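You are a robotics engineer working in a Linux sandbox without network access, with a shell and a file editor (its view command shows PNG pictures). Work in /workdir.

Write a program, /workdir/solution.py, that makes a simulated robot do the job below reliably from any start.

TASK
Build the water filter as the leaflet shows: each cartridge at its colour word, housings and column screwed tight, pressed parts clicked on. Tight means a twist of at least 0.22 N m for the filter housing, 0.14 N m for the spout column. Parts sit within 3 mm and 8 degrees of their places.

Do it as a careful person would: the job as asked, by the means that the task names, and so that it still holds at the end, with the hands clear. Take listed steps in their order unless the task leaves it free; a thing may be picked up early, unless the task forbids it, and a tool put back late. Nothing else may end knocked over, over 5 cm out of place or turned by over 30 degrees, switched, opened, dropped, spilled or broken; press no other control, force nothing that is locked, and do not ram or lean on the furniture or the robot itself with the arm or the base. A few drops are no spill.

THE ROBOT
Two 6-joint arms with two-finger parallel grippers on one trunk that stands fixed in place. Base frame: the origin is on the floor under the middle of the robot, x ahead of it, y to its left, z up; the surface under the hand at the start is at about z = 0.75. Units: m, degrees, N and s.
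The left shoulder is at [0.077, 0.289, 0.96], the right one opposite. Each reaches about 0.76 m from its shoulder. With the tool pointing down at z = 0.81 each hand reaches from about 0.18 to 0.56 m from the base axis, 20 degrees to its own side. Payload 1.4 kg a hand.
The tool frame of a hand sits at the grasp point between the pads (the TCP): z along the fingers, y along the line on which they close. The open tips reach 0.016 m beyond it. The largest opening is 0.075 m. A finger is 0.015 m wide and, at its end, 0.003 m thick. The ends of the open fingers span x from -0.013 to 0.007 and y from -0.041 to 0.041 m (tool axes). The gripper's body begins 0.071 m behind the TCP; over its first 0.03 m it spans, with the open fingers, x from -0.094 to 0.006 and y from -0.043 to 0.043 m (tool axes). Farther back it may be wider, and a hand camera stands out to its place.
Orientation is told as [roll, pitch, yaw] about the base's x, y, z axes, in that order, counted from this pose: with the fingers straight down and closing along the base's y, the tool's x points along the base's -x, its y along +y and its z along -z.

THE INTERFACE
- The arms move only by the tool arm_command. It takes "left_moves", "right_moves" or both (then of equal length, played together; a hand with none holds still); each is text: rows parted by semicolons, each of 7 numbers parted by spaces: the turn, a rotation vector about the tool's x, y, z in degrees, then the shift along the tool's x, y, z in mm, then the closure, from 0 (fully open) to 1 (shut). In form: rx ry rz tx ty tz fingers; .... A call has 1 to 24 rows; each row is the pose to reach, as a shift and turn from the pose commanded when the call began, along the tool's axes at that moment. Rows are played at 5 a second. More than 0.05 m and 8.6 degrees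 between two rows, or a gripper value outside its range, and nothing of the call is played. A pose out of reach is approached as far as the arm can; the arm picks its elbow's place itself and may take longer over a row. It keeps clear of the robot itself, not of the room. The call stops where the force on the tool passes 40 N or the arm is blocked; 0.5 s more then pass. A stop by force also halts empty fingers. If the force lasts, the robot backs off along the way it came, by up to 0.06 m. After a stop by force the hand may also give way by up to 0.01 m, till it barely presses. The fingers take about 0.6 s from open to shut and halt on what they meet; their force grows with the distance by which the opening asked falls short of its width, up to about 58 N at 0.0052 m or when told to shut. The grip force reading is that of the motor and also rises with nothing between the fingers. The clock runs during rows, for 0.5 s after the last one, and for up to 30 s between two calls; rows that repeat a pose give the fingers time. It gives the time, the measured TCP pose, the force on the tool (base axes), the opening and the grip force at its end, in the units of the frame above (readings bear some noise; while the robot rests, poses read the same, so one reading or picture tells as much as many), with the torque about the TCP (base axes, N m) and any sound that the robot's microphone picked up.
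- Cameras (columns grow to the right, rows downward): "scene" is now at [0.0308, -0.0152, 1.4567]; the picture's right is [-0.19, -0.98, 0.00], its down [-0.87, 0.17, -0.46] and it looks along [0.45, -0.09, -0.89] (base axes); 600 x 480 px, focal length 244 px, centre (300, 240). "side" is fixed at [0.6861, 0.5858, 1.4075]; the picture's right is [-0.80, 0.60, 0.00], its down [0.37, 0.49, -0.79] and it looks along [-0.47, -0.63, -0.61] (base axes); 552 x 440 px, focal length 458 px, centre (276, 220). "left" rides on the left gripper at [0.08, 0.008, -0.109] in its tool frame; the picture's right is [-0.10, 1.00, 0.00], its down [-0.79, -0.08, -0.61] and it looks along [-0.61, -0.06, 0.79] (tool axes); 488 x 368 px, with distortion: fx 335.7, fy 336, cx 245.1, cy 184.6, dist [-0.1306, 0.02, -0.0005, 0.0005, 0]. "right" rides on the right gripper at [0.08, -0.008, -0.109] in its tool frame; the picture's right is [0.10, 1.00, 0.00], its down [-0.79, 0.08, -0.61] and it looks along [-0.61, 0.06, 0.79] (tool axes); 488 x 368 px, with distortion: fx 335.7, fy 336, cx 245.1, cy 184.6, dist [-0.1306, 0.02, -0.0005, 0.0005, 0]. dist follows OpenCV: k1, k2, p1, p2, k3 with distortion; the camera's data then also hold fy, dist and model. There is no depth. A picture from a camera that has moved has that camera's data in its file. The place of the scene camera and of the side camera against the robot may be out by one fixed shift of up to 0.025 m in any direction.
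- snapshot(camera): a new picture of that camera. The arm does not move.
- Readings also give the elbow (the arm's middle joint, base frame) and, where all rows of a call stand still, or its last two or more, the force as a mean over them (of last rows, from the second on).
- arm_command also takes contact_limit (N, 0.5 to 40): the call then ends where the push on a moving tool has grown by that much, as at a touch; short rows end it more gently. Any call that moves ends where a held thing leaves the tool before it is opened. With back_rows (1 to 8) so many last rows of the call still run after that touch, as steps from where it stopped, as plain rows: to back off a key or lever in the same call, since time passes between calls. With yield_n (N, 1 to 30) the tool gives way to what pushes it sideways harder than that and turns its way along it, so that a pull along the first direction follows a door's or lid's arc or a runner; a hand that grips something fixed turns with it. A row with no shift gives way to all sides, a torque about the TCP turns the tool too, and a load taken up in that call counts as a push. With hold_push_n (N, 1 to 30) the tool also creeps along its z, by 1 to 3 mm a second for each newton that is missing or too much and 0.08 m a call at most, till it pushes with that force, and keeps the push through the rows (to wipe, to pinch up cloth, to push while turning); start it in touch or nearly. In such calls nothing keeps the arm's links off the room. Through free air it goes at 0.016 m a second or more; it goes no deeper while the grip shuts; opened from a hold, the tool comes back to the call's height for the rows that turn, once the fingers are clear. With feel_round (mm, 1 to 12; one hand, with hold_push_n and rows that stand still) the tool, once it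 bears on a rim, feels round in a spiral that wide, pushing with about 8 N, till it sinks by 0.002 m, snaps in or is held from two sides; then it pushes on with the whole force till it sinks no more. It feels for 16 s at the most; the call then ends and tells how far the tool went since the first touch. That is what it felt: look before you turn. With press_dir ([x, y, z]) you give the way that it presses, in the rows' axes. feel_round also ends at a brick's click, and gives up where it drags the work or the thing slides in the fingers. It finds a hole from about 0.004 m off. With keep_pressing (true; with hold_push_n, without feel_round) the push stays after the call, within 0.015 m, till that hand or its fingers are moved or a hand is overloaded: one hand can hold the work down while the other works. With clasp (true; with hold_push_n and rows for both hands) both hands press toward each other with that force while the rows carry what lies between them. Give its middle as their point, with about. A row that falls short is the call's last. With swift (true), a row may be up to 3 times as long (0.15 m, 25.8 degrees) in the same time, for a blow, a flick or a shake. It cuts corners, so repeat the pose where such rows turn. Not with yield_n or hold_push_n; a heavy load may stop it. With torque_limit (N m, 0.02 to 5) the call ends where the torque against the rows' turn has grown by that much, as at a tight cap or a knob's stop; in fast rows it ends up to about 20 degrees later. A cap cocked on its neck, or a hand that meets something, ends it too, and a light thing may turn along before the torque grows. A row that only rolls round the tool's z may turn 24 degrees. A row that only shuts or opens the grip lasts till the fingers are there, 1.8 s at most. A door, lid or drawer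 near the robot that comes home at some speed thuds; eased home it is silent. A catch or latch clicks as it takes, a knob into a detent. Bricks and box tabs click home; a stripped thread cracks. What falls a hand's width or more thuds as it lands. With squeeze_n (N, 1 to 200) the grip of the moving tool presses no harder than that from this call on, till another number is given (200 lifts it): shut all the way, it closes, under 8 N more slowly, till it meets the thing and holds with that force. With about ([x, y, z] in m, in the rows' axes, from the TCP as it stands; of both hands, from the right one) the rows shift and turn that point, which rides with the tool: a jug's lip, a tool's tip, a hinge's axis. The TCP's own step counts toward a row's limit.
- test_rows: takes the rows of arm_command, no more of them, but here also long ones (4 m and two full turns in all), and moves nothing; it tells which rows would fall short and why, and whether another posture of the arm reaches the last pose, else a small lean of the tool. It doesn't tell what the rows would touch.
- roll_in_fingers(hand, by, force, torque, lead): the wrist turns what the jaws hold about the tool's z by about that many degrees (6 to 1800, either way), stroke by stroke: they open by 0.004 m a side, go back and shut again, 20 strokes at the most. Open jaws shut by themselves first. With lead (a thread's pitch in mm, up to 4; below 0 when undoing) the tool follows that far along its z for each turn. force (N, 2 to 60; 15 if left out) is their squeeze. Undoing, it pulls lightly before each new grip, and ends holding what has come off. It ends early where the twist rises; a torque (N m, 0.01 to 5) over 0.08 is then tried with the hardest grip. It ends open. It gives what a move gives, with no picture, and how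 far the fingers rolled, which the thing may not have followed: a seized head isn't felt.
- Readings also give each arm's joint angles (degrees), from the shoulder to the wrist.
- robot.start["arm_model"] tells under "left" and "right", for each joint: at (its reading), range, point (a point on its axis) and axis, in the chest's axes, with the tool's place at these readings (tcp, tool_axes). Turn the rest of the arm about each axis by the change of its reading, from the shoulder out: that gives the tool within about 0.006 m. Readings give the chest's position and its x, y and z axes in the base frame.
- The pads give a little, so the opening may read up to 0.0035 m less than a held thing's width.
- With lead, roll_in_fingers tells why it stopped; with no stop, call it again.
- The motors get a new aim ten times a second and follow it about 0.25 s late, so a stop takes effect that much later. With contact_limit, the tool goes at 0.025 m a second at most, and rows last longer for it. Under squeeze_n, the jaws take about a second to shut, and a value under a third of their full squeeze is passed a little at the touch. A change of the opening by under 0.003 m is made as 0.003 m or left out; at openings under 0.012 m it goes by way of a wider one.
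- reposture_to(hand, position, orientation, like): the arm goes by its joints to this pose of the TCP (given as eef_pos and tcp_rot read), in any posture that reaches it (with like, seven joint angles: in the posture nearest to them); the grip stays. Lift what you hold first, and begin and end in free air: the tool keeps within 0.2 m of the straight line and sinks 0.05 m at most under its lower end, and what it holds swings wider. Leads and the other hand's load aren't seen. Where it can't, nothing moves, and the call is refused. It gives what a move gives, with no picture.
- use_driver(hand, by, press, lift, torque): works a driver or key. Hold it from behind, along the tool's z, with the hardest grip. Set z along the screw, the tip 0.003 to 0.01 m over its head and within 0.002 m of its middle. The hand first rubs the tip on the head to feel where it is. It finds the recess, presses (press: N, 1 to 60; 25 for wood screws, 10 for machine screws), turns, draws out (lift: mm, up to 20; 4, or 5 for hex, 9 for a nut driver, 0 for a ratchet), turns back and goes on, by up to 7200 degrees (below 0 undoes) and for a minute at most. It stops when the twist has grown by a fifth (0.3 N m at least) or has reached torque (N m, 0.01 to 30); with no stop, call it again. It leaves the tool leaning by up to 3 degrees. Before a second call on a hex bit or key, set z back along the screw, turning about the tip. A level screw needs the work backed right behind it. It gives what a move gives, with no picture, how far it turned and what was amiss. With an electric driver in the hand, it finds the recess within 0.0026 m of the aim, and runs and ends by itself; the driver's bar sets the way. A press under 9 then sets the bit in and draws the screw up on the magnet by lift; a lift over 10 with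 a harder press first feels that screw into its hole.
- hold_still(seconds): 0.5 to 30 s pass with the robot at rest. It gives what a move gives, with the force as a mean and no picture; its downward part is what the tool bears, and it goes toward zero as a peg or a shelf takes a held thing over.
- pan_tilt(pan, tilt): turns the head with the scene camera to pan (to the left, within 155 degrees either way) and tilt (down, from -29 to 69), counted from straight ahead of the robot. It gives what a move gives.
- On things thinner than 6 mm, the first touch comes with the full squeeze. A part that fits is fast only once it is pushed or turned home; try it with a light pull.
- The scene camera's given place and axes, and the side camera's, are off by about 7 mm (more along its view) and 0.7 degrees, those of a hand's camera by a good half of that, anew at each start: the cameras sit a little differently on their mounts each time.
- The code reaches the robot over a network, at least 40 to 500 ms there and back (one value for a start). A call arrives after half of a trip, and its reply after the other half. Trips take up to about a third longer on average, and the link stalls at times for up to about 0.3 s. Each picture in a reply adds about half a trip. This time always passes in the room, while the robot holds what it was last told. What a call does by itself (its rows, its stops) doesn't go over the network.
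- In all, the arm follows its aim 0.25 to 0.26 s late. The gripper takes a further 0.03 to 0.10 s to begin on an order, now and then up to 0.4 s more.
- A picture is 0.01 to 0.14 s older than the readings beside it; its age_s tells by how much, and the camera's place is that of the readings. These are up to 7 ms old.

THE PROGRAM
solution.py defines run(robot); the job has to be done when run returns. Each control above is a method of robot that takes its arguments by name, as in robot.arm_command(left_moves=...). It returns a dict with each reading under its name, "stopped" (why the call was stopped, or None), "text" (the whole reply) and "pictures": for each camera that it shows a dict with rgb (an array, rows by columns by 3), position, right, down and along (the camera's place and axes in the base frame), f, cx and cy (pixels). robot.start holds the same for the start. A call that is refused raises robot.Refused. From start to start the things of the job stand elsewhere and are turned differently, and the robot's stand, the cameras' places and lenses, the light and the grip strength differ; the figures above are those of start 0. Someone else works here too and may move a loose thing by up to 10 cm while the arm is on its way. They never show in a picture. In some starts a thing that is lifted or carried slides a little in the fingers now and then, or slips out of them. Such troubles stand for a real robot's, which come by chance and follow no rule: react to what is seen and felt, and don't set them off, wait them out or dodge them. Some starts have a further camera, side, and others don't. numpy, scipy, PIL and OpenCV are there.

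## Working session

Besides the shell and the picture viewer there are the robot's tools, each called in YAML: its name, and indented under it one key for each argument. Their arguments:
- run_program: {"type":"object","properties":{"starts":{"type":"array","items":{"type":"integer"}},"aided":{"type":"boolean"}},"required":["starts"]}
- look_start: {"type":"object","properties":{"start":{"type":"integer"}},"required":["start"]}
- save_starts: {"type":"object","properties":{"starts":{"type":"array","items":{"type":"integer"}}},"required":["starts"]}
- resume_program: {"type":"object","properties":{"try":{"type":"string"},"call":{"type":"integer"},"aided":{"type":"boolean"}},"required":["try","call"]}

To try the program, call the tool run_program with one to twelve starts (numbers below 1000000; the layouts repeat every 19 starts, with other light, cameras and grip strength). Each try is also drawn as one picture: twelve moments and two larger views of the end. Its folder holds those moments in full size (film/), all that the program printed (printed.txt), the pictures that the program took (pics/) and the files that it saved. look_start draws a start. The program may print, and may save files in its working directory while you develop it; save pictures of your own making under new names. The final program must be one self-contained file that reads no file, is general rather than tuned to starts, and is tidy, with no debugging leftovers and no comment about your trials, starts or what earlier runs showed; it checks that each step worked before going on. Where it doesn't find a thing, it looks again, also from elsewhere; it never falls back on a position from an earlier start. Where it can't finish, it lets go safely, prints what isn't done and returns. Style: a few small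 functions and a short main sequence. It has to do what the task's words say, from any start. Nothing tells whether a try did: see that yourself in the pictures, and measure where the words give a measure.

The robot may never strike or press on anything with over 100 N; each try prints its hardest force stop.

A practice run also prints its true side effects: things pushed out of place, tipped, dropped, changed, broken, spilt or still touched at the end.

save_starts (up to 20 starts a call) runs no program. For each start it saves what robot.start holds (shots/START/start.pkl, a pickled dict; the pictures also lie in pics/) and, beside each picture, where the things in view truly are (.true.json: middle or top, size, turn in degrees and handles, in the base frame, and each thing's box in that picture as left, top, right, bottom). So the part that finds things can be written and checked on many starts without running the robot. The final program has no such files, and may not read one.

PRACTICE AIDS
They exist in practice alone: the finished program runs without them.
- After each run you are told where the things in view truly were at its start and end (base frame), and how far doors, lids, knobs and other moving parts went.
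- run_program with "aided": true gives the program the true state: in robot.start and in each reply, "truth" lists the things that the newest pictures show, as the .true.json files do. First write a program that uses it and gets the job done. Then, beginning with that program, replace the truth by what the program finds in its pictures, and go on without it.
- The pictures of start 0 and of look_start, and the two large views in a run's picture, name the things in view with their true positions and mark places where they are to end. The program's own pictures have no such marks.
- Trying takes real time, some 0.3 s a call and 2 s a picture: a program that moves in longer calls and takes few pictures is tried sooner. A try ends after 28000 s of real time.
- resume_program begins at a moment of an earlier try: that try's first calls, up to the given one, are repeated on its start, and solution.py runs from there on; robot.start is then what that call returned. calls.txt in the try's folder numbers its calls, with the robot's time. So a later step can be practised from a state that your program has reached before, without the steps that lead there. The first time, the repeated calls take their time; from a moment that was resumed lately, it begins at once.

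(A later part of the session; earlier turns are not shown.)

```bash
cd /workdir && cat src/h_*.py src/i_*.py
```

```text
# ---------------------------------------------------------------- what stands on the table

BOX = np.array(list(itertools.product((-125, 125), (-63, 63), (0, 30)))) * MM
TRAY = TABLE + 3.7 * MM
SEEN = .2
# Places (x, y to the hand's own side), pitch and yaw from which a hand sees its half of the table.
SURVEY = ((.44, .05, 20, -90), (.34, .05, 10, -60), (.28, .15, 20, 60), (.28, .25, 20, 60), (.44, .25, 20, 90), (.52, .22, 35, 10),
          (.5, .38, 35, 0), (.34, .35, 20, 90), (.28, .35, 20, -60), (.24, .45, 10, -30), (.46, .46, 25, -45), (.24, .25, -5, 0))
# Pitches, and swings away from the arm's own heading, from which a hand looks at a point.
LOOKS = ((10, 0), (30, 0), (10, 50), (40, 30), (5, -50), (20, -35), (25, 60), (45, -25), (50, 0), (35, -50),
         (-10, 25), (0, 90), (0, -90), (-20, -30), (-25, 0))


def world():
    return np.eye(4)


def apart(A, B):
    return norm(A[:2, 3] - B[:2, 3])


class Thing:
    """A part, at its pose in the frame of what carries it: the table, the base or a hand."""

    def __init__(self, kind, T):
        self.kind, self.part, self.shape = kind, PARTS[kind], PARTS[kind].shape
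        self.carrier, self.local, self.mounted, self.failed, self.turned = world, T, False, [], 0

    def put(self, T, carrier=None):
        self.carrier = carrier or self.carrier
        self.local = inv(self.carrier()) @ T

    def pose(self):
        return self.carrier() @ self.local

    def top(self):
        return self.pose()[2, 3] + self.shape.height

    def under(self, T, shape):
        """Whether this thing stands under or inside that shape at the pose T."""
        return apart(self.pose(), T) < 15 * MM and self.top() < T[2, 3] + shape.height


class Bench:
    """The hands, the base and the parts: where they are, and how to see them and get by them."""

    def __init__(self, robot):
        self.rig, self.things, self.vacant, self.phantoms = Rig(), [], [], []
        self.hands = [Hand(robot, self.rig, side) for side in ('right', 'left')]

    def on_base(self, points):
        return (abs(carry(inv(self.rig.base()), points)[..., :2]) < BOX[-1, :2]).all(-1)

    def base_blocks(self):
        base = self.rig.base()
        deck = [block(*carry(base, [(x * MM, y * MM, DECK) for x in (-108, 108)]), 21 * MM) for y in (-42, 0, 42)]
        collars = [block(*carry(base, [hole, hole + UP * collar(hole)[0]]), collar(hole)[2], 3 * MM) for hole in HOLES]
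        return deck + collars + [block(*carry(base, [PIN, PIN]), 4 * MM, 10 * MM)]

    def obstacles(self, hand):
        if not self.things:
            return [block(UP * .89, UP * .89, 2)]
        blocks = [one for thing in self.things if thing is not hand.load for one in thing.shape.blocks(thing.pose())]
        return blocks + self.base_blocks() + [block(UP * .762, UP * .762, 2)]

    def move(self, hand, goal):
        """Takes a hand to the goal by the lowest route that keeps clear of everything, with the other out of the way."""
        for other in self.hands:
            if other is not hand and norm(other.pose()[:3, 3] - other.parking[:3, 3]) > .05:
                other.go(*self.route(other, other.parking))
        hand.go(*self.route(hand, goal))

    def route(self, hand, goal):
        start, balls, blocks = hand.pose(), hand.balls(), self.obstacles(hand)

        def margin(goals):
            poses = [start] + hand.path(goals)
            gaps = np.array([clearance(T, balls, blocks) for T in poses])
            way = np.cumsum([0, *norm(np.diff([carry(T, balls[::9, :3])[:, :2] for T in poses], axis=0), axis=2).max(1)])
            needs = np.minimum(np.minimum(gaps[0] + .3 * way, gaps[-1] + .3 * (way[-1] - way)), 22 * MM)
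            return (gaps - needs).min() + 3 * MM - sum(not hand.reaches(T) for T in poses[1:-1]) * 4 * MM

        def via(T, z):
            return hand.nearest(raised(T, z - T[2, 3])) if z > T[2, 3] + 5 * MM else None

        best = margin([goal]), [goal]
        for z in np.arange(min(start[2, 3], goal[2, 3]) + .02, 1.1, .02):
            if best[0] < 0:
                goals = [T for T in (via(start, z), via(goal, z), goal) if T is not None]
                best = max(best, (margin(goals), goals), key=lambda route: route[0])
        if best[0] < 0: say('   ROUTE margin %.1f'%(best[0]*1000), [T[:3,3] for T in best[1]])
        return best[1]

    def mask(self, view, T=None, shape=None):
        """Tells a view what may hide this shape at the pose T or, with none, what may hide the base."""
        others = [thing for thing in self.things if thing.kind != 'seal'
                  and (T is None or not thing.under(raised(T, 9 * MM), shape))]
        beside_base = T is not None and T[2, 3] < TABLE + DECK - 9 * MM
        view.mask([carry(thing.pose(), thing.shape.corners) for thing in others] + [carry(self.rig.base(), BOX)] * int(beside_base))

    def measure(self, view, thing, doubt, seek=0, hidden=-1):
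        """Fits a thing to a view from near where it should be. Gives its pose and how well that suits."""
        T, shape = thing.pose(), thing.shape.sunk(hidden)
        self.mask(view, T, shape)
        starts = [T]
        if seek:
            shifts = grid(int(seek / MM) | 1, 2 * MM)
            scores = colour_score(view, shape, T, shifts) * edge_score(view, shape, T, shifts)[0]
            starts.append(frame(p=shifts[scores.argmax()]) @ T)
        if not shape.drums:
            starts += [T @ twist([np.cos(a) / 6, np.sin(a) / 6, 0, 0, 0, 0]) for T in starts for a in range(6)]
        T, quality, seen = max((fit(view, shape, T, doubt) for T in starts), key=lambda found: found[1])
        fitted(view, thing, T, quality, seen)
        return T, quality * min(seen / (.25 if seek else .1), 1)

    def see_base(self, view):
        self.mask(view)
        self.rig.loosen_base(1, .4)
        b0=self.rig.base()
        seen = self.rig.see_base(view)
        say('    base',seen,deg(inv(b0)@self.rig.base())[2:5])
        return seen

    def vantages(self, hand, point):
        """Poses from which the hand's camera sees this point, as low as is safe."""
        middle = point + unit((hand.root[:3, 3] - point) * [1, 1, 0]) * min(.04, max(point[0] - .25, 0))
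        balls, blocks = hand.balls(), self.obstacles(hand)
        for pitch, swing in LOOKS:
            R = tool(middle, pitch, hand.azimuth(middle) + swing * hand.outward)[:3, :3]
            eye, ray = R @ [.08, 0, -.109], R @ [-.35, 0, .937]
            poses = (frame(R, middle - eye + ray * (height + eye[2]) / ray[2]) for height in (.12, .15, .18, .21, .24))
            poses = (T for T in poses if not behind_trunk(T[:3, 3] + eye, point - [.02, 0, 0]) and hand.reaches(T)
                     and clearance(T, balls, blocks) > 15 * MM)
            yield from itertools.islice(poses, 1)

    def find_base(self, hand):
        """Looks for the base, first where it was last seen."""
        spots = [np.array([x, y, TABLE + DECK]) for x, y in ((.47, -.09), (.36, -.05), (.55, -.1), (.45, .1), (.45, -.25))]
        spots = [self.rig.base()[:3, 3] + UP * DECK] * 3 * self.rig.found + spots * 2
        for count in range(12):
            poses = list(self.vantages(hand, spots.pop(0)))
            if not poses:
                continue
            self.move(hand, poses[count % min(len(poses), 3)])
            view = hand.look()
            if self.things and self.see_base(view):
                return
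            if self.things and count == 2:
                self.rig.loosen_base(60, 15)
            if not self.things or count >= 2:
                found, likeliest = self.rig.find_base(view)
                say('  find_base', hand.side, found, likeliest[:2,3], hand.aligned)
                if found:
                    return
                spots.insert(count % 2, likeliest[:3, 3] + UP * DECK)
        raise Mishap('the base was not found')

    def calibrate(self, hand):
        """Learns the errors of an arm by looking at the base from several sides."""
        self.find_base(hand)
        good = 0
        for T in list(self.vantages(hand, self.rig.base()[:3, 3] + UP * DECK)) * 2:
            if good < 5:
                self.move(hand, T)
                pre=inv(hand.pose())@self.rig.base()
                good += self.rig.see_base(hand.look(), (10, 4, 2))
                say('  cal',good,hand.aligned,deg(pre@inv(inv(hand.pose())@self.rig.base())))
        if good < 3:
            raise Mishap('the base was not seen well enough')

    def survey(self, hand, jitter=0):
        """Views of the hand's half of the table."""
        views, hand.opening = [], 0
        for x, y, pitch, yaw in SURVEY:
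            T = tool((x, y * hand.outward, .96), pitch, yaw * hand.outward + jitter)
            if hand.reaches(T):
                self.move(hand, T)
                views.append(hand.look())
                if not self.things:
                    self.rig.see_base(views[-1])
        return views

    def take_stock(self):
        """Finds the base, calibrates both arms on it and finds the parts."""
        views = []
        self.rig.forget()
        for hand in self.hands:
            hand.aligned, hand.opening = False, OPEN
            self.calibrate(hand)
            views += self.survey(hand)
        self.rig.pin_base()
        for kind in PARTS:
            self.detect(views, kind)

    def detect(self, views, kind, middle=(.47, 0), tiles=(8, 15), leniency=1):
        """Adds the things of this kind that the views show and that are missing."""
        shape, count = PARTS[kind].shape, PARTS[kind].count
        bodies = [carry(thing.pose(), thing.shape.corners) for thing in self.things] + [carry(self.rig.base(), BOX)]
        for view in views:
            view.pose = self.rig.tool(view.hand.side, view.q) @ self.rig.mount(view.hand)
            view.mask(bodies)
        places, scores = scan(views, shape.core, flat(*middle, TRAY if shape.drums else TRAY + 5 * MM), tiles)
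        scores[self.on_base(places)] = 0
        for phantom in self.phantoms:
            scores[norm(places[..., :2] - phantom.pose()[:2, 3], axis=2) < 15 * MM] *= .6 if phantom.kind == kind else 1
        least = .14 if kind in ('housing', 'orange cartridge', 'cap', 'knob', 'limiter') else .26
        while sum(thing.kind == kind for thing in self.things) < count:
            for thing in self.things:
                room = max(thing.shape.radius + shape.radius - 8 * MM, 15 * MM)
                scores[norm(places[..., :2] - thing.pose()[:2, 3], axis=2) < room] = 0
            if scores.max() < least * leniency:
                say('  MISSING', kind, '%.2f'%scores.max(), places.reshape(-1, 3)[scores.argmax()]*1000)
                break
            T = flat(*places.reshape(-1, 3)[scores.argmax()])
            if shape.keyed:
                T = best_heading([view for view in views if view.sight(UP[None] * .02, T)[1][0]], shape, T)
            self.things.append(Thing(kind, T))
            say('  found', kind, '%.2f'%scores.max(), (T[:3,3]*1000).round(), round(np.degrees(heading(T))))

    def loose(self, kind):
        """The things of this kind that are yet to be mounted. With none at hand it looks for them, ever more widely."""
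        def found():
            return [thing for thing in self.things if thing.kind == kind and not thing.mounted]

        lost = [phantom.pose() for phantom in self.phantoms if phantom.kind == kind][-1:]
        for T in lost * (sum(thing.kind == kind for thing in self.things) < PARTS[kind].count):
            self.detect(self.look_round(T[:3, 3]), kind, T[:2, 3], (4, 4))
        for jitter, leniency in (15, .9), (-15, .6):
            if not found():
                self.detect([view for hand in self.hands for view in self.survey(hand, jitter)], kind, leniency=leniency)
        if not found():
            raise Unfinished(f'no {kind} was found')
        return found()

    def nearer(self, point):
        return min(self.hands, key=lambda hand: norm(point - hand.root[:3, 3]))

    def look_round(self, point):
        """Views of the table round a point."""
        hand = self.nearer(point)
        views, hand.opening = [], 0
        for k, shift in enumerate(((0, 0, 0), (.06, .06, 0), (.06, -.06, 0), (-.05, -.06, 0), (-.05, .06, 0))):
            poses = list(self.vantages(hand, np.array([*point[:2], TABLE + DECK]) + shift))
            if poses:
                self.move(hand, poses[k % len(poses)])
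                views.append(hand.look())
        return views

    def lose(self, thing):
        """Forgets a thing that is not where it should be."""
        thing.put(thing.pose(), world)
        self.things.remove(thing)
        self.phantoms.append(thing)
        for hand in self.hands:
            hand.load = None if hand.load is thing else hand.load


# ---------------------------------------------------------------- choosing how to hold a part

# The tool's pose in the part's frame, the height of the fingertips there, the part's width, and what speaks against it.
Grip = namedtuple('Grip', 'frame level width cost')
Plan = namedtuple('Plan', 'cost hand grip poses')
PITCHES = -20, -10, 0, 10, 20, 27, 34, 41, 48, 55, 62
ROOM = 17 * MM


def pitch_cost(pitch):
    return ((pitch - 18) / 20) ** 2


def wall_grip(radius, level, pitch, turn, cost=0):
    """A grip on the wall of a ring, at the ring's +y side."""
    side = 1 if abs(turn) < 90 else -1
    T = flat(0, 0, 0, rad(turn)) @ tool((0, side * radius * MM, level * MM), pitch) @ frame(p=(-pitch / 7 * MM, 0, -16 * MM))
    return Grip(T, level * MM, 4.3 * MM, pitch_cost(pitch) + cost)


@functools.cache
def grips(kind):
    part, found = PARTS[kind], []
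    for (rank, level), pitch, turn in itertools.product(enumerate(part.levels), PITCHES, part.turns):
        if kind == 'seal':
            found.append(wall_grip(WALL, level, pitch, turn))
            continue
        height = level + 6 * np.cos(rad(pitch)) + 6.5 * abs(np.sin(rad(pitch)))
        width = 2 * next(radius for _, high, radius, _ in part.shape.drums if high > level * MM)
        cost = pitch_cost(pitch) + rank * (4 if kind == 'housing' else 1) + (np.sin(rad(turn)) / .35) ** 2
        found.append(Grip(tool(UP * height * MM, pitch, turn) @ frame(p=(0, 0, -10 * MM)), level * MM, width, cost))
    return found


class Site:
    """A pose at which a thing is gripped or let go, and what stands round it. The hand has to reach it from above,
    with the thing at least as high as rise, turned by each of the swings and pushing with this force. A round thing
    may have any heading. Seals lie on rails that run from front to back, and the fingers have to miss those."""

    def __init__(self, bench, thing, T, rise=0, swings=(0,), force=0, keyed=False):
        self.thing, self.T, self.rise, self.swings, self.force, self.known = thing, T, rise, swings, force, {}
        self.keyed = keyed or thing.shape.keyed
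        self.on_rails = thing.kind == 'seal' and not bench.on_base(T[:3, 3])
        others = [other for other in bench.things if other is not thing and not other.under(T, thing.shape)]
        self.beside = [one for other in others for one in other.shape.blocks(other.pose())]
        self.below = [block(UP * TABLE, UP * TRAY, 2)]
        (self.below if bench.on_base(T[:3, 3]) else self.beside).extend(bench.base_blocks())

    def cost(self, hand, grip, T):
        low = T @ grip.frame
        high = raised(low, max(self.rise, clear_of(self.thing, grip)))
        if not (hand.reaches(low) and hand.reaches(high)) or low[1, 3] * hand.outward < -.25:
            return np.inf
        balls = gripper_balls(round(min(grip.width + ROOM, OPEN), 3))
        gap = min(clearance(low, balls, self.beside), clearance(low, balls[54:], self.below)) / MM
        q = np.degrees([hand.joints(low), hand.joints(high)])
        limit = np.minimum(q - np.degrees(LOW), np.degrees(HIGH) - q).min()
        failed = sum(np.exp(-(norm(low - pose) / .3) ** 2 - (apart(low, pose) / .03) ** 2) for pose in self.thing.failed)
        sight = np.linspace([*carry(high, hand.mount[:3, 3]), 0], [*T[:3, 3] + UP * self.thing.shape.height / 2, 8 * MM], 6)
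        hidden = 2.5 if behind_trunk(sight[0, :3], T[:3, 3] - [.01, 0, 0]) else min(-clearance(world(), sight, self.beside) / (8 * MM), 1.5)
        rails = self.on_rails * 4 * (abs(low[1, 1]) - .3)
        weak = 5 * (self.force > 0 and not hand.allows(hand.pressing(low, inv(grip.frame), self.force)))
        faults = ((15 - gap) / 4, 7 - gap, (-41 - q[0, 2]) / 5, (8 - limit) / 3, abs(q[0, 4]) / 50, abs(q[0, 5]) / 80,
                  hidden, weak, rails)
        return (np.maximum(faults, 0) ** 2).sum() + 5 * failed if gap > 0 else np.inf

    def turned(self, grip, yaw):
        """The thing's pose with which the tool has this heading."""
        return self.T @ flat(0, 0, 0, rad(yaw + 90) - np.arctan2(*(self.T @ grip.frame)[1::-1, 1]))

    def best(self, hand, grip):
        """The least cost of this grip here, and the thing's pose for it."""
        if (hand, id(grip)) not in self.known:
            yaws = hand.azimuth(self.T[:3, 3]) + np.arange(-90, 91, 15)
            poses = [self.T] if self.keyed else [self.turned(grip, yaw) for yaw in yaws]
            costs = np.array([self.cost(hand, grip, T) for T in poses] + [np.inf] * len(self.swings))
            costs = np.max([np.roll(costs, k) for k in self.swings], 0)
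            self.known[hand, id(grip)] = costs.min(), poses[costs.argmin()]
        return self.known[hand, id(grip)]


def clear_of(thing, grip):
    """How far the hand has to rise for its fingers to be well clear of the thing."""
    return thing.shape.height - grip.level + 20 * MM


def plan(bench, choices, *sites):
    """The hand and the grip that serve best at all these sites."""
    best = Plan(np.inf, None, None, None)
    for grip, hand in itertools.product(sorted(choices, key=lambda grip: grip.cost), bench.hands):
        cost, poses = grip.cost, []
        for site in sites:
            if cost < best.cost:
                more, T = site.best(hand, grip)
                cost, poses = cost + more, poses + [T]
        if cost < best.cost:
            best = Plan(cost, hand, grip, poses)
    return best


def plan_transfer(bench, thing, target):
    """The best plan to take a thing to the target or, where no one grip will do, to a free spot on the way.
    Also tells which of these it is."""
    source, choices = Site(bench, thing, thing.pose()), grips(thing.kind)
    best = plan(bench, choices, source, target)
    total, direct = best.cost, True
    for T in free_spots(bench, thing):
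        if total > 14 and apart(T, thing.pose()) > 30 * MM and thing.kind != 'spout':
            spot = Site(bench, thing, T)
            first = plan(bench, choices, source, spot)
            cost = first.cost + 6 + (plan(bench, choices, spot, target).cost if first.cost + 6 < total else 0)
            if cost < total:
                best, total, direct = first, cost, False
    return total, best, direct


def free_spots(bench, thing):
    """Poses at which a thing can be stood: where others stood before, and on the base's deck."""
    points = bench.vacant + [carry(bench.rig.base(), (x * MM, -38 * MM, DECK)) for x in (-90, 0, 75)]
    blocks = [one for other in bench.things if other is not thing for one in other.shape.blocks(other.pose())]
    foot, blocks = np.array([[0, 0, 0, thing.shape.radius]]), blocks + bench.base_blocks()[3:]
    return [flat(*point, rad(degrees)) for point in points if clearance(frame(p=point), foot, blocks) > 3 * MM
            for degrees in range(0, 360, 45 if thing.shape.keyed else 360)]


def plan_strokes(bench, thing):
    """The hand, the grip, the thing's pose at the start and the angle of the longest stroke that turns it."""
    site, best = Site(bench, thing, thing.pose()), (-np.inf,)
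    for hand, grip in itertools.product(bench.hands, grips(thing.kind)):
        poses = [site.turned(grip, hand.azimuth(site.T[:3, 3]) + yaw) for yaw in range(90, -91, -10)]
        costs = [site.cost(hand, grip, T) for T in poses]
        for first, last in itertools.combinations(range(len(poses)), 2):
            worth = 6 * np.log(min(last - first, 14)) - max(costs[first:last + 1]) / 2 - grip.cost / 4 + grip.level / (10 * MM)
            if worth > best[0] and last - first <= 14:
                best = worth, hand, grip, poses[first], 10 * (last - first)
    if len(best) == 1:
        raise Mishap(f'there is no room to turn the {thing.kind}')
    return best[1:]
```

```bash
cd /workdir && cat src/j_*.py src/k_*.py
```

```text
# ---------------------------------------------------------------- picking and putting

def sightings(bench, hand, thing):
    """Views of a thing: from where the hand is, and then from other sides."""
    middle = thing.pose()[:3, 3] + UP * thing.shape.height / 2
    for T in itertools.chain([None], itertools.islice(bench.vantages(hand, middle), 3)):
        if T is not None:
            bench.move(hand, T)
        view = hand.look()
        if bench.on_base(middle):
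            bench.see_base(view)
        yield view


def locate(bench, view, thing, seek=0):
    """Notes where the view shows a loose thing. True if it does."""
    def standing(T, z):
        return T if ring else flat(*T[:2, 3], z, heading(T)) @ frame(turn(1, rad(thing.part.lean)))

    old, ring = thing.pose(), thing.kind == 'seal'
    thing.put(standing(old, TABLE + DECK if bench.on_base(old[:3, 3]) else TRAY))
    doubt = spread((7, 7, 1), (5, 5, 2.5)) if ring else spread((.3, .3, 8 if thing.shape.keyed else .01), (5, 5, 1.8))
    T, quality = bench.measure(view, thing, doubt, seek)
    seen = quality >= (.33 if thing.kind in ('column', 'strainer', 'elbow', 'seal') else SEEN)
    thing.put(standing(T, T[2, 3]) if seen else old)
    return seen


def differ(A, B, millimetres, degrees):
    x = untwist(inv(A) @ B)
    return norm(x[3:]) > millimetres * MM or norm(x[:3]) > rad(degrees)


def holds(hand, grip):
    return -3 * MM < hand.width - grip.width < 2.2 * MM


def pick_up(bench, hand, thing, grip):
    """Grips a thing from above, and lifts it."""
    if apart(hand.pose(), thing.pose() @ grip.frame) > 12 * MM or differ(hand.pose(), thing.pose() @ grip.frame, 200, 15):
        bench.move(hand, raised(thing.pose() @ grip.frame, clear_of(thing, grip)))
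    hand.go(raised(thing.pose() @ grip.frame, 10 * MM), step=15 * MM)
    hand.go(thing.pose() @ grip.frame, step=5 * MM, free=False)
    if thing.kind != 'seal' and locate(bench, hand.look(), thing) and differ(hand.pose(), thing.pose() @ grip.frame, 3.5, 5):
        hand.go(thing.pose() @ grip.frame, step=5 * MM, free=False)
    say('   at grasp', deg(inv(thing.pose() @ grip.frame) @ hand.pose()))
    hand.jaws(0, 6 if thing.kind == 'seal' else 2, squeeze_n=thing.part.squeeze)
    say('   width %.1f of %.1f' % (hand.width*1000, grip.width*1000))
    if not holds(hand, grip):
        thing.failed.append(hand.pose())
        withdraw(hand, thing, grip)
        raise Mishap(f'the fingers missed the {thing.kind}')
    if thing.kind not in ('seal', 'spout') and not bench.on_base(thing.pose()[:3, 3]):
        bench.vacant.append(thing.pose()[:3, 3])
    hand.load, hand.grip = thing, grip
    thing.put(thing.pose(), hand.pose)
    thing.local[1, 3] -= carry(thing.local, (0, WALL * MM * (thing.kind == 'seal'), grip.level))[1]
    gripped = hand.pose()
    lifted = raised(gripped, min(clear_of(thing, grip), 35 * MM))
    hand.go(lifted, step=10 * MM)
    say('   lag %.1f' % ((lifted[2,3]-hand.pose()[2,3])*1000))
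    if thing.kind == 'seal' and lifted[2, 3] - hand.pose()[2, 3] > 7.5 * MM:
        hand.go(gripped, step=3 * MM, free=False)
        thing.failed.append(hand.pose())
        let_go(hand, thing.pose(), world)
        raise Mishap('the tray came up with the seal')


def withdraw(hand, thing, grip):
    """Eases off, opens and rises clear of the thing."""
    hand.play(hand.q)
    hand.jaws(grip.width + ROOM)
    hand.go(hand.nearest(raised(hand.pose(), clear_of(thing, grip))), step=12 * MM)


def let_go(hand, T, carrier):
    thing, hand.load = hand.load, None
    thing.put(T, carrier)
    withdraw(hand, thing, hand.grip)


def inspect(bench, hand):
    """Looks how the held thing lies in the fingers. Gives the view."""
    thing, view = hand.load, hand.look()
    lean = 4 if thing.kind == 'seal' else 1 if thing.shape.height < 40 * MM or thing.shape.keyed else 2.5
    kept = bench.measure(view, thing, spread(lean, 3, hand.grip.level))
    slid = bench.measure(view, thing, spread(12, 6, hand.grip.level), 14 * MM)
    T, quality = slid if slid[1] > 1.35 * kept[1] or kept[1] < SEEN else kept
    if quality < SEEN or not holds(hand, hand.grip):
        raise Mishap(f'the {thing.kind} does not lie well in the fingers')
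    thing.put(T)
    hand.grip = hand.grip._replace(frame=inv(thing.local))
    return view


def put_down(bench, hand, T):
    """Stands the held thing at the pose T."""
    bench.move(hand, hand.holding(raised(T, 20 * MM)))
    with contextlib.suppress(Mishap):
        inspect(bench, hand)
    hand.go(hand.holding(raised(T, 10 * MM)), hand.holding(raised(T, -5 * MM)), step=4 * MM, free=False)
    say('   put down', deg(inv(T) @ hand.load.pose()))
    let_go(hand, flat(*hand.load.pose()[:2, 3], T[2, 3], heading(T)), world)


def fetch(bench, kind, seat):
    """Gets a part of this kind into a hand that can take it to the seat, if need be by way of a spot between."""
    for _ in range(10):
        things = bench.loose(kind)
        target = seat_site(bench, things[0], seat)
        thing = min(things, key=lambda thing: min(plan(bench, grips(kind), Site(bench, thing, thing.pose()), target).cost, 20)
                    + 30 * apart(thing.pose(), target.T))
        total, (_, hand, grip, poses), direct = plan_transfer(bench, thing, target)
        if total == np.inf:
            bench.lose(thing)
            raise Mishap(f'no hand can get at the {kind}')
        say('  plan', kind, (thing.pose()[:3,3]*1000).round(), '%.1f'%total, hand.side, 'direct' if direct else 'RELAY', about(poses[0] @ grip.frame), about(poses[1] @ grip.frame), 'level %d'%round(grip.level*1000))
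        thing.put(poses[0])
        hand.opening = min(grip.width + ROOM, OPEN)
        bench.move(hand, raised(poses[0] @ grip.frame, clear_of(thing, grip)))
        if not any(locate(bench, view, thing, 14 * MM) for view in sightings(bench, hand, thing)):
            say('  NOT THERE')
            bench.lose(thing)
        elif not differ(poses[0], thing.pose(), 9, 12):
            pick_up(bench, hand, thing, grip)
            if direct:
                return hand
            put_down(bench, hand, poses[1])
    raise Mishap(f'the {kind} could not be fetched')


def recover(bench, keep):
    """After a mishap: gets the hands clear, and puts down what they still hold unless it is to be kept."""
    for hand in bench.hands:
        thing = hand.load
        if thing:
            thing.failed.append(hand.pose())
        hand.play(hand.q)
        if thing and not holds(hand, hand.grip):
            bench.lose(thing)
        if not hand.load:
            hand.jaws(max(hand.width + ROOM * (hand.opening < hand.width), hand.opening))
        for _ in range(8):
            if clearance(hand.pose(), hand.balls(), bench.obstacles(hand)) < 5 * MM:
                hand.go(hand.nearest(raised(hand.pose(), 25 * MM)), step=12 * MM)
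        if hand.load and not keep:
            plans = [Site(bench, thing, T).best(hand, hand.grip) for T in free_spots(bench, thing)]
            put_down(bench, hand, min(plans, key=lambda plan: plan[0])[1])


# ---------------------------------------------------------------- mounting

# Where to feel for a hole, in millimetres along and across the hand's heading.
SEARCH = (0, 0), (1.7, 0), (-1.7, 0), (0, 1.7), (0, -1.7), (3.4, 0), (-3.4, 0)
ROCKING = (0, 0), (0, 4), (0, -4), (4, 0), (-4, 0), (0, 0)
PRESSED = {'elbow': 21, 'knob': 26, 'spout': 18}
# The thread's lead, and the twist to tighten it to, as read with the joints' friction in it.
THREADS = {'housing': (3 * MM, .5), 'column': (2 * MM, .42)}
TURNS, FIRST_TURN = 3 * 360, 45
COLLAR = Shape([(0, 14, 23, CLEAR)])
ASKEW = frame(turn(0, rad(-16.5)), (0, MM, 7.5 * MM)), frame(turn(0, rad(-22)), (0, 3 * MM, 8.5 * MM))
PINCHES = [wall_grip(24, .5, pitch, turn + off, (off / 15) ** 2)._replace(width=8 * MM)
           for pitch in PITCHES for turn in (0, 180) for off in (0, 15, -15, 30, -30, 45, -45)]


def seat_site(bench, thing, seat):
    T = bench.rig.base() @ seat
    tops = [other.top() - T[2, 3] for other in bench.things if other is not thing and other.under(T, thing.shape)]
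    rise = max(tops + [thing.part.entry * MM]) + 12 * MM
    return Site(bench, thing, T, rise, range(4 if thing.kind in THREADS else 1), PRESSED.get(thing.kind, 0))


def approach(bench, hand, seat):
    """Brings the held thing over its seat. Gives the pose that it is to have, as the camera sees it from there."""
    thing, sure = hand.load, False
    for _ in range(4):
        site = seat_site(bench, thing, seat)
        cost, T = site.best(hand, hand.grip)
        if cost == np.inf:
            break
        goal, local = hand.holding(raised(T, site.rise)), inv(bench.rig.base()) @ T
        bench.move(hand, goal)
        view = inspect(bench, hand)
        sure |= bench.see_base(view)
        T = bench.rig.base() @ local
        for support in bench.things:
            if support.mounted and support.shape.height > 50 * MM and apart(support.pose(), T) < 15 * MM:
                seen, quality = bench.measure(view, support, spread(.4, (2, 2, 1)), 6 * MM)
                if quality >= SEEN:
                    T, sure = frame(p=(seen - support.pose())[:3] @ [0, 0, support.shape.height, 1]) @ T, True
        if not sure:
            bench.find_base(hand)
            sure = True
        elif not differ(goal, hand.holding(raised(T, site.rise)), 7, 5):
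            return T
    raise Mishap(f'the {thing.kind} could not be brought to its place')


def feel_in(hand, T):
    """Gives, one after the other, poses near T over which the held thing has gone in."""
    part, axes = hand.load.part, turn(2, heading(hand.pose() @ frame(DOWN)))
    for offset in SEARCH:
        seat = frame(p=axes @ (*offset, 0) * MM) @ T
        depth, needed = {'housing': (4, -3), 'column': (7, 3.5)}.get(hand.load.kind, (8, 4.3))
        if hand.peck(raised(seat, part.entry * MM), depth * MM) > needed * MM:
            yield seat
        hand.go(hand.holding(raised(seat, (part.entry + 7) * MM)), step=5 * MM, free=False)
    raise Mishap(f'the {hand.load.kind} did not go in')


def press_on(hand, T):
    """Pushes the held thing ever harder till it clicks."""
    hand.heard = ''
    seat = next(feel_in(hand, T))
    most = PRESSED[hand.load.kind]
    pushes = [(force, 0, 0) for force in np.linspace(3, most, 5)] + [(most + 4, *lean) for lean in ROCKING]
    for force, *lean in pushes:
        if 'snap' not in hand.heard:
            hand.push(seat @ twist([*rad(lean), 0, 0, 0, 0]), force)
            say('    push %.0f'%force, lean, '%.1f'%(hand.height_over(seat)*1000), hand.heard, hand.robot.last[hand.side+'_ft_force'], hand.robot.last[hand.side+'_ft_torque'])
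    hand.push(seat, 0)
    say('    eased', deg(inv(seat) @ hand.load.pose()))
    if 'snap' not in hand.heard:
        raise Mishap(f'the {hand.load.kind} did not click')


def drop_in(hand, T):
    """Lowers the held thing into its hole."""
    seat = next(feel_in(hand, T))
    hand.go(hand.holding(seat), step=4 * MM, free=False)
    say('    lowered', deg(inv(seat) @ hand.load.pose()))
    height = hand.push(seat, 2)
    say('    pushed', deg(inv(seat) @ hand.load.pose()))
    if height > 6 * MM:
        raise Mishap(f'the {hand.load.kind} did not go down')


def swing(hand, T, G, first, last, step=7, **options):
    """Turns the tool, whose pose in the frame T is G, clockwise round T's upright from one angle to another.
    Gives the angle reached, and whether a twist stopped it."""
    angles = np.linspace(first, last, int(abs(last - first) / step) + 2)[1:]
    poses = [T @ flat(0, 0, 0, -rad(angle)) @ G for angle in angles]
    stopped = hand.follow(poses, free=last < first, swift=step > 8, **options)
    return -np.degrees(heading(inv(T) @ hand.pose() @ inv(G))), stopped


def start_thread(hand, T):
    """Turns the held thing onto its thread till a pull shows that it has caught."""
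    for seat in feel_in(hand, T):
        height = hand.push(seat, 2)
        swing(hand, raised(seat, height - 2 * MM), hand.grip.frame, 0, FIRST_TURN)
        turned = seat @ flat(0, 0, 0, -rad(FIRST_TURN))
        lift = hand.push(turned, -3) - height
        say('    thread height %.1f lift %.1f'%(height*1000, lift*1000))
        if lift < 5 * MM:
            hand.push(turned, 0)
            hand.load.turned = FIRST_TURN
            return
        swing(hand, raised(seat, height + lift), hand.grip.frame, FIRST_TURN, 0)


def tighten(hand, T, G, first, last, torque):
    """Turns on in small steps till the twist at rest is this high. Gives the angle reached, and whether it is."""
    for aim in np.arange(first + 2, last + 1, 2):
        angle, _ = swing(hand, T, G, aim - 1, aim, rest=2)
        say('      static %.0f %.1f'%(aim-first,angle-first), hand.torque, hand.heard)
        if hand.torque >= torque:
            break
    return angle, hand.torque >= torque


def screw_home(bench, thing, seat):
    """Turns a thing down its thread stroke by stroke, and tightens it slowly."""
    (lead, torque), base = THREADS[thing.kind], bench.rig.base
    hand, grip, start, span = plan_strokes(bench, thing)
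    say('  strokes', hand.side, about(start @ grip.frame), span, 'level %d'%round(grip.level*1000))
    hand.opening = min(grip.width + ROOM, OPEN)
    bench.move(hand, raised(start @ grip.frame, clear_of(thing, grip)))
    view = hand.look()
    bench.see_base(view)
    axis, quality = bench.measure(view, thing, spread(.3, (1, 1, 3)))
    if quality < SEEN:
        raise Mishap(f'the {thing.kind} was not seen on its thread')
    low = flat(*axis[:2, 3], (base() @ seat)[2, 3], heading(start))
    angle, snug = 0, False
    hand.go(raised(low, lead * max(TURNS - thing.turned, 0) / 360) @ grip.frame, step=10 * MM)
    while thing.turned < TURNS + 400:
        T = raised(low, lead * max(TURNS - thing.turned, 0) / 360)
        first = min(angle, max(span / 2 - 15, 0)) if snug else 0
        swing(hand, T, grip.frame, angle, first, 15)
        hand.jaws(0, squeeze_n=58 if snug else 20)
        if not holds(hand, grip):
            raise Mishap(f'the fingers missed the {thing.kind}')
        if snug:
            angle, stopped = tighten(hand, T, grip.frame, first, min(first + 32, span), torque)
        elif thing.turned + span < TURNS - 40:
            angle, stopped = swing(hand, T, grip.frame, first, span, 13)
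        else:
            angle, stopped = swing(hand, T, grip.frame, first, span, torque_limit=.15)
        thing.turned += angle - first
        say('    stroke', snug, '%.0f..%.0f'%(first, angle), 'turned %.0f'%thing.turned, stopped, hand.robot.last[hand.side+'_ft_torque'], deg(inv(T) @ hand.pose() @ inv(grip.frame))[3:], hand.heard)
        if snug and stopped:
            withdraw(hand, thing, grip)
            return check_seated(bench, hand, thing, seat)
        snug = stopped
        hand.opening = grip.width + ROOM
    raise Mishap(f'the {thing.kind} did not come tight')


def low_side(view, seat):
    """How surely a seal is round the collar at the seat, and the heading of its low side if it hangs askew there."""
    ring, eye, found = circle(UP * 2.3 * MM, WALL * MM, 0, 48)[0], carry(inv(seat), view.pose[:3, 3]), []
    for angle, askew in (None, None), *itertools.product(rad(range(0, 360, 15)), ASKEW):
        points = ring if angle is None else carry(flat(0, 0, 0, angle) @ askew, ring)
        pixels, seen = view.sight(points, seat)
        seen &= COLLAR.visible(points, eye)
        found.append((sample(likeness(view, BLACK), pixels)[seen].sum() / (seen.sum() + 1), angle))
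    say('    seal flat %.2f'%found[0][0], 'hang %.2f %.0f'%(max(found[1:])[0], np.degrees(max(found[1:])[1])))
    return max(found, key=lambda one: one[0])


def lay_seal(hand, T):
    """Lowers the held seal over its collar till the fingertips are at the rim."""
    tips = carry(hand.holding(T), np.array([(6.5, 0, 16), (-6, 0, 16)]) * MM)[:, 2].min()
    low = hand.holding(raised(T, T[2, 3] - MM - tips))
    hand.go(raised(low, 12 * MM), low, step=3 * MM, free=False)
    say('    release', deg(inv(T) @ hand.load.pose()))


def settle_seal(bench, hand, thing):
    """Where a seal hangs askew on its collar, pinches its low side to the collar and lifts that till it falls."""
    for _ in range(4):
        found = (low_side(view, thing.pose()) for view in sightings(bench, hand, thing))
        sure, angle = next((one for one in found if one[0] > .5), (0, None))
        if not sure:
            bench.lose(thing)
        if angle is None:
            break
        _, hand, grip, poses = plan(bench, PINCHES, Site(bench, thing, thing.pose() @ flat(0, 0, 0, angle), 35 * MM, keyed=True))
        hand.opening = grip.width + ROOM
        say('    pinch', hand.side, about(poses[0] @ grip.frame))
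        bench.move(hand, raised(poses[0] @ grip.frame, 35 * MM))
        hand.go(poses[0] @ grip.frame, step=4 * MM, free=False)
        hand.jaws(0, 6, squeeze_n=3)
        say('    width %.1f'%(hand.width*1000), deg(inv(poses[0] @ grip.frame) @ hand.pose()), SEALS(thing))
        hand.go(raised(hand.pose(), 26 * MM), step=3 * MM, free=False, until='left the tool')
        say('    width %.1f'%(hand.width*1000), deg(inv(poses[0] @ grip.frame) @ hand.pose()), SEALS(thing))
        hand.jaws(grip.width + ROOM)
        hand.go(raised(poses[0] @ grip.frame, 40 * MM), step=10 * MM)
    if angle is not None or not sure:
        raise Mishap('the seal did not lie down round its collar')
    thing.mounted = True


def check_seated(bench, hand, thing, seat):
    """Looks, if need be from several sides, whether a thing sits on its seat."""
    thing.put(bench.rig.base() @ seat, bench.rig.base)
    hidden = -1 if thing.kind in ('cap', *PRESSED, *THREADS) else thing.part.entry * MM
    for view in sightings(bench, hand, thing):
        T, quality = bench.measure(view, thing, spread((1, 1, 5), (1, 1, 3)), hidden=hidden)
        if quality >= SEEN and not differ(T, thing.pose(), 3, 7):
            thing.mounted = True
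            return
    bench.lose(thing)
    raise Mishap(f'the {thing.kind} was not seen on its seat')


def mount(bench, kind, seat):
    """Puts a part of this kind on its seat, or goes on with one that is on the way there."""
    started = [thing for thing in bench.things if thing.kind == kind and thing.carrier == bench.rig.base and not thing.mounted]
    if started and kind in THREADS:
        return screw_home(bench, started[0], seat)
    if started and kind == 'seal':
        return settle_seal(bench, bench.nearer(started[0].pose()[:3, 3]), started[0])
    hand = next((hand for hand in bench.hands if hand.load), None) or fetch(bench, kind, seat)
    thing, T = hand.load, approach(bench, hand, seat)
    if kind == 'seal':
        lay_seal(hand, T)
        let_go(hand, raised(bench.rig.base() @ seat, -thing.part.seat * MM), bench.rig.base)
        say('    truth', SEALS(thing))
        return settle_seal(bench, hand, thing)
    if kind in THREADS:
        start_thread(hand, T)
        let_go(hand, raised(bench.rig.base() @ seat, 3 * THREADS[kind][0]), bench.rig.base)
        return screw_home(bench, thing, seat)
    (press_on if kind in PRESSED else drop_in)(hand, T)
    let_go(hand, bench.rig.base() @ seat, bench.rig.base)
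    check_seated(bench, hand, thing, seat)


# ---------------------------------------------------------------- the job

def leaflet(rig):
    """The parts and their places on the base, in the leaflet's order."""
    colours = 'white cartridge', 'black cartridge', 'orange cartridge'
    sockets = sorted(range(3), key=lambda k: carry(rig.base(), SOCKETS[k])[1])
    return ([('seal', SOCKETS[k]) for k in sockets] + [(colours[k], SOCKETS[k]) for k in sockets]
            + [(kind, SOCKETS[k]) for kind in ('cap', 'housing') for k in sockets]
            + [('strainer', INLET), ('limiter', OUTLET), ('elbow', INLET), ('column', OUTLET), ('knob', PIN), ('spout', OUTLET)])


def persist(bench, action, *arguments):
    """Does a step, and tries again after a mishap."""
    for attempt in range(6):
        try:
            if attempt:
                recover(bench, keep=attempt % 2 or arguments[:1] == ('spout',))
            return action(bench, *arguments)
        except Mishap as mishap:
            say('  MISHAP', mishap)
            trouble = mishap
    raise Unfinished(trouble)


def run(robot):
    bench, steps = Bench(robot), None
    try:
        persist(bench, Bench.take_stock)
        steps = leaflet(bench.rig)
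        while steps:
            kind, place = steps[0]
            mark(bench, steps)
            persist(bench, mount, kind, flat(*place + UP * PARTS[kind].seat * MM, -np.pi / 2))
            steps.pop(0)
    except Unfinished as trouble:
        print(f'Stopped: {trouble}. Not mounted:', ', '.join(kind for kind, _ in steps) if steps else 'all parts')
        with contextlib.suppress(Mishap):
            recover(bench, keep=False)
    for hand in bench.hands:
        with contextlib.suppress(Mishap):
            hand.go(*bench.route(hand, hand.parking))
```

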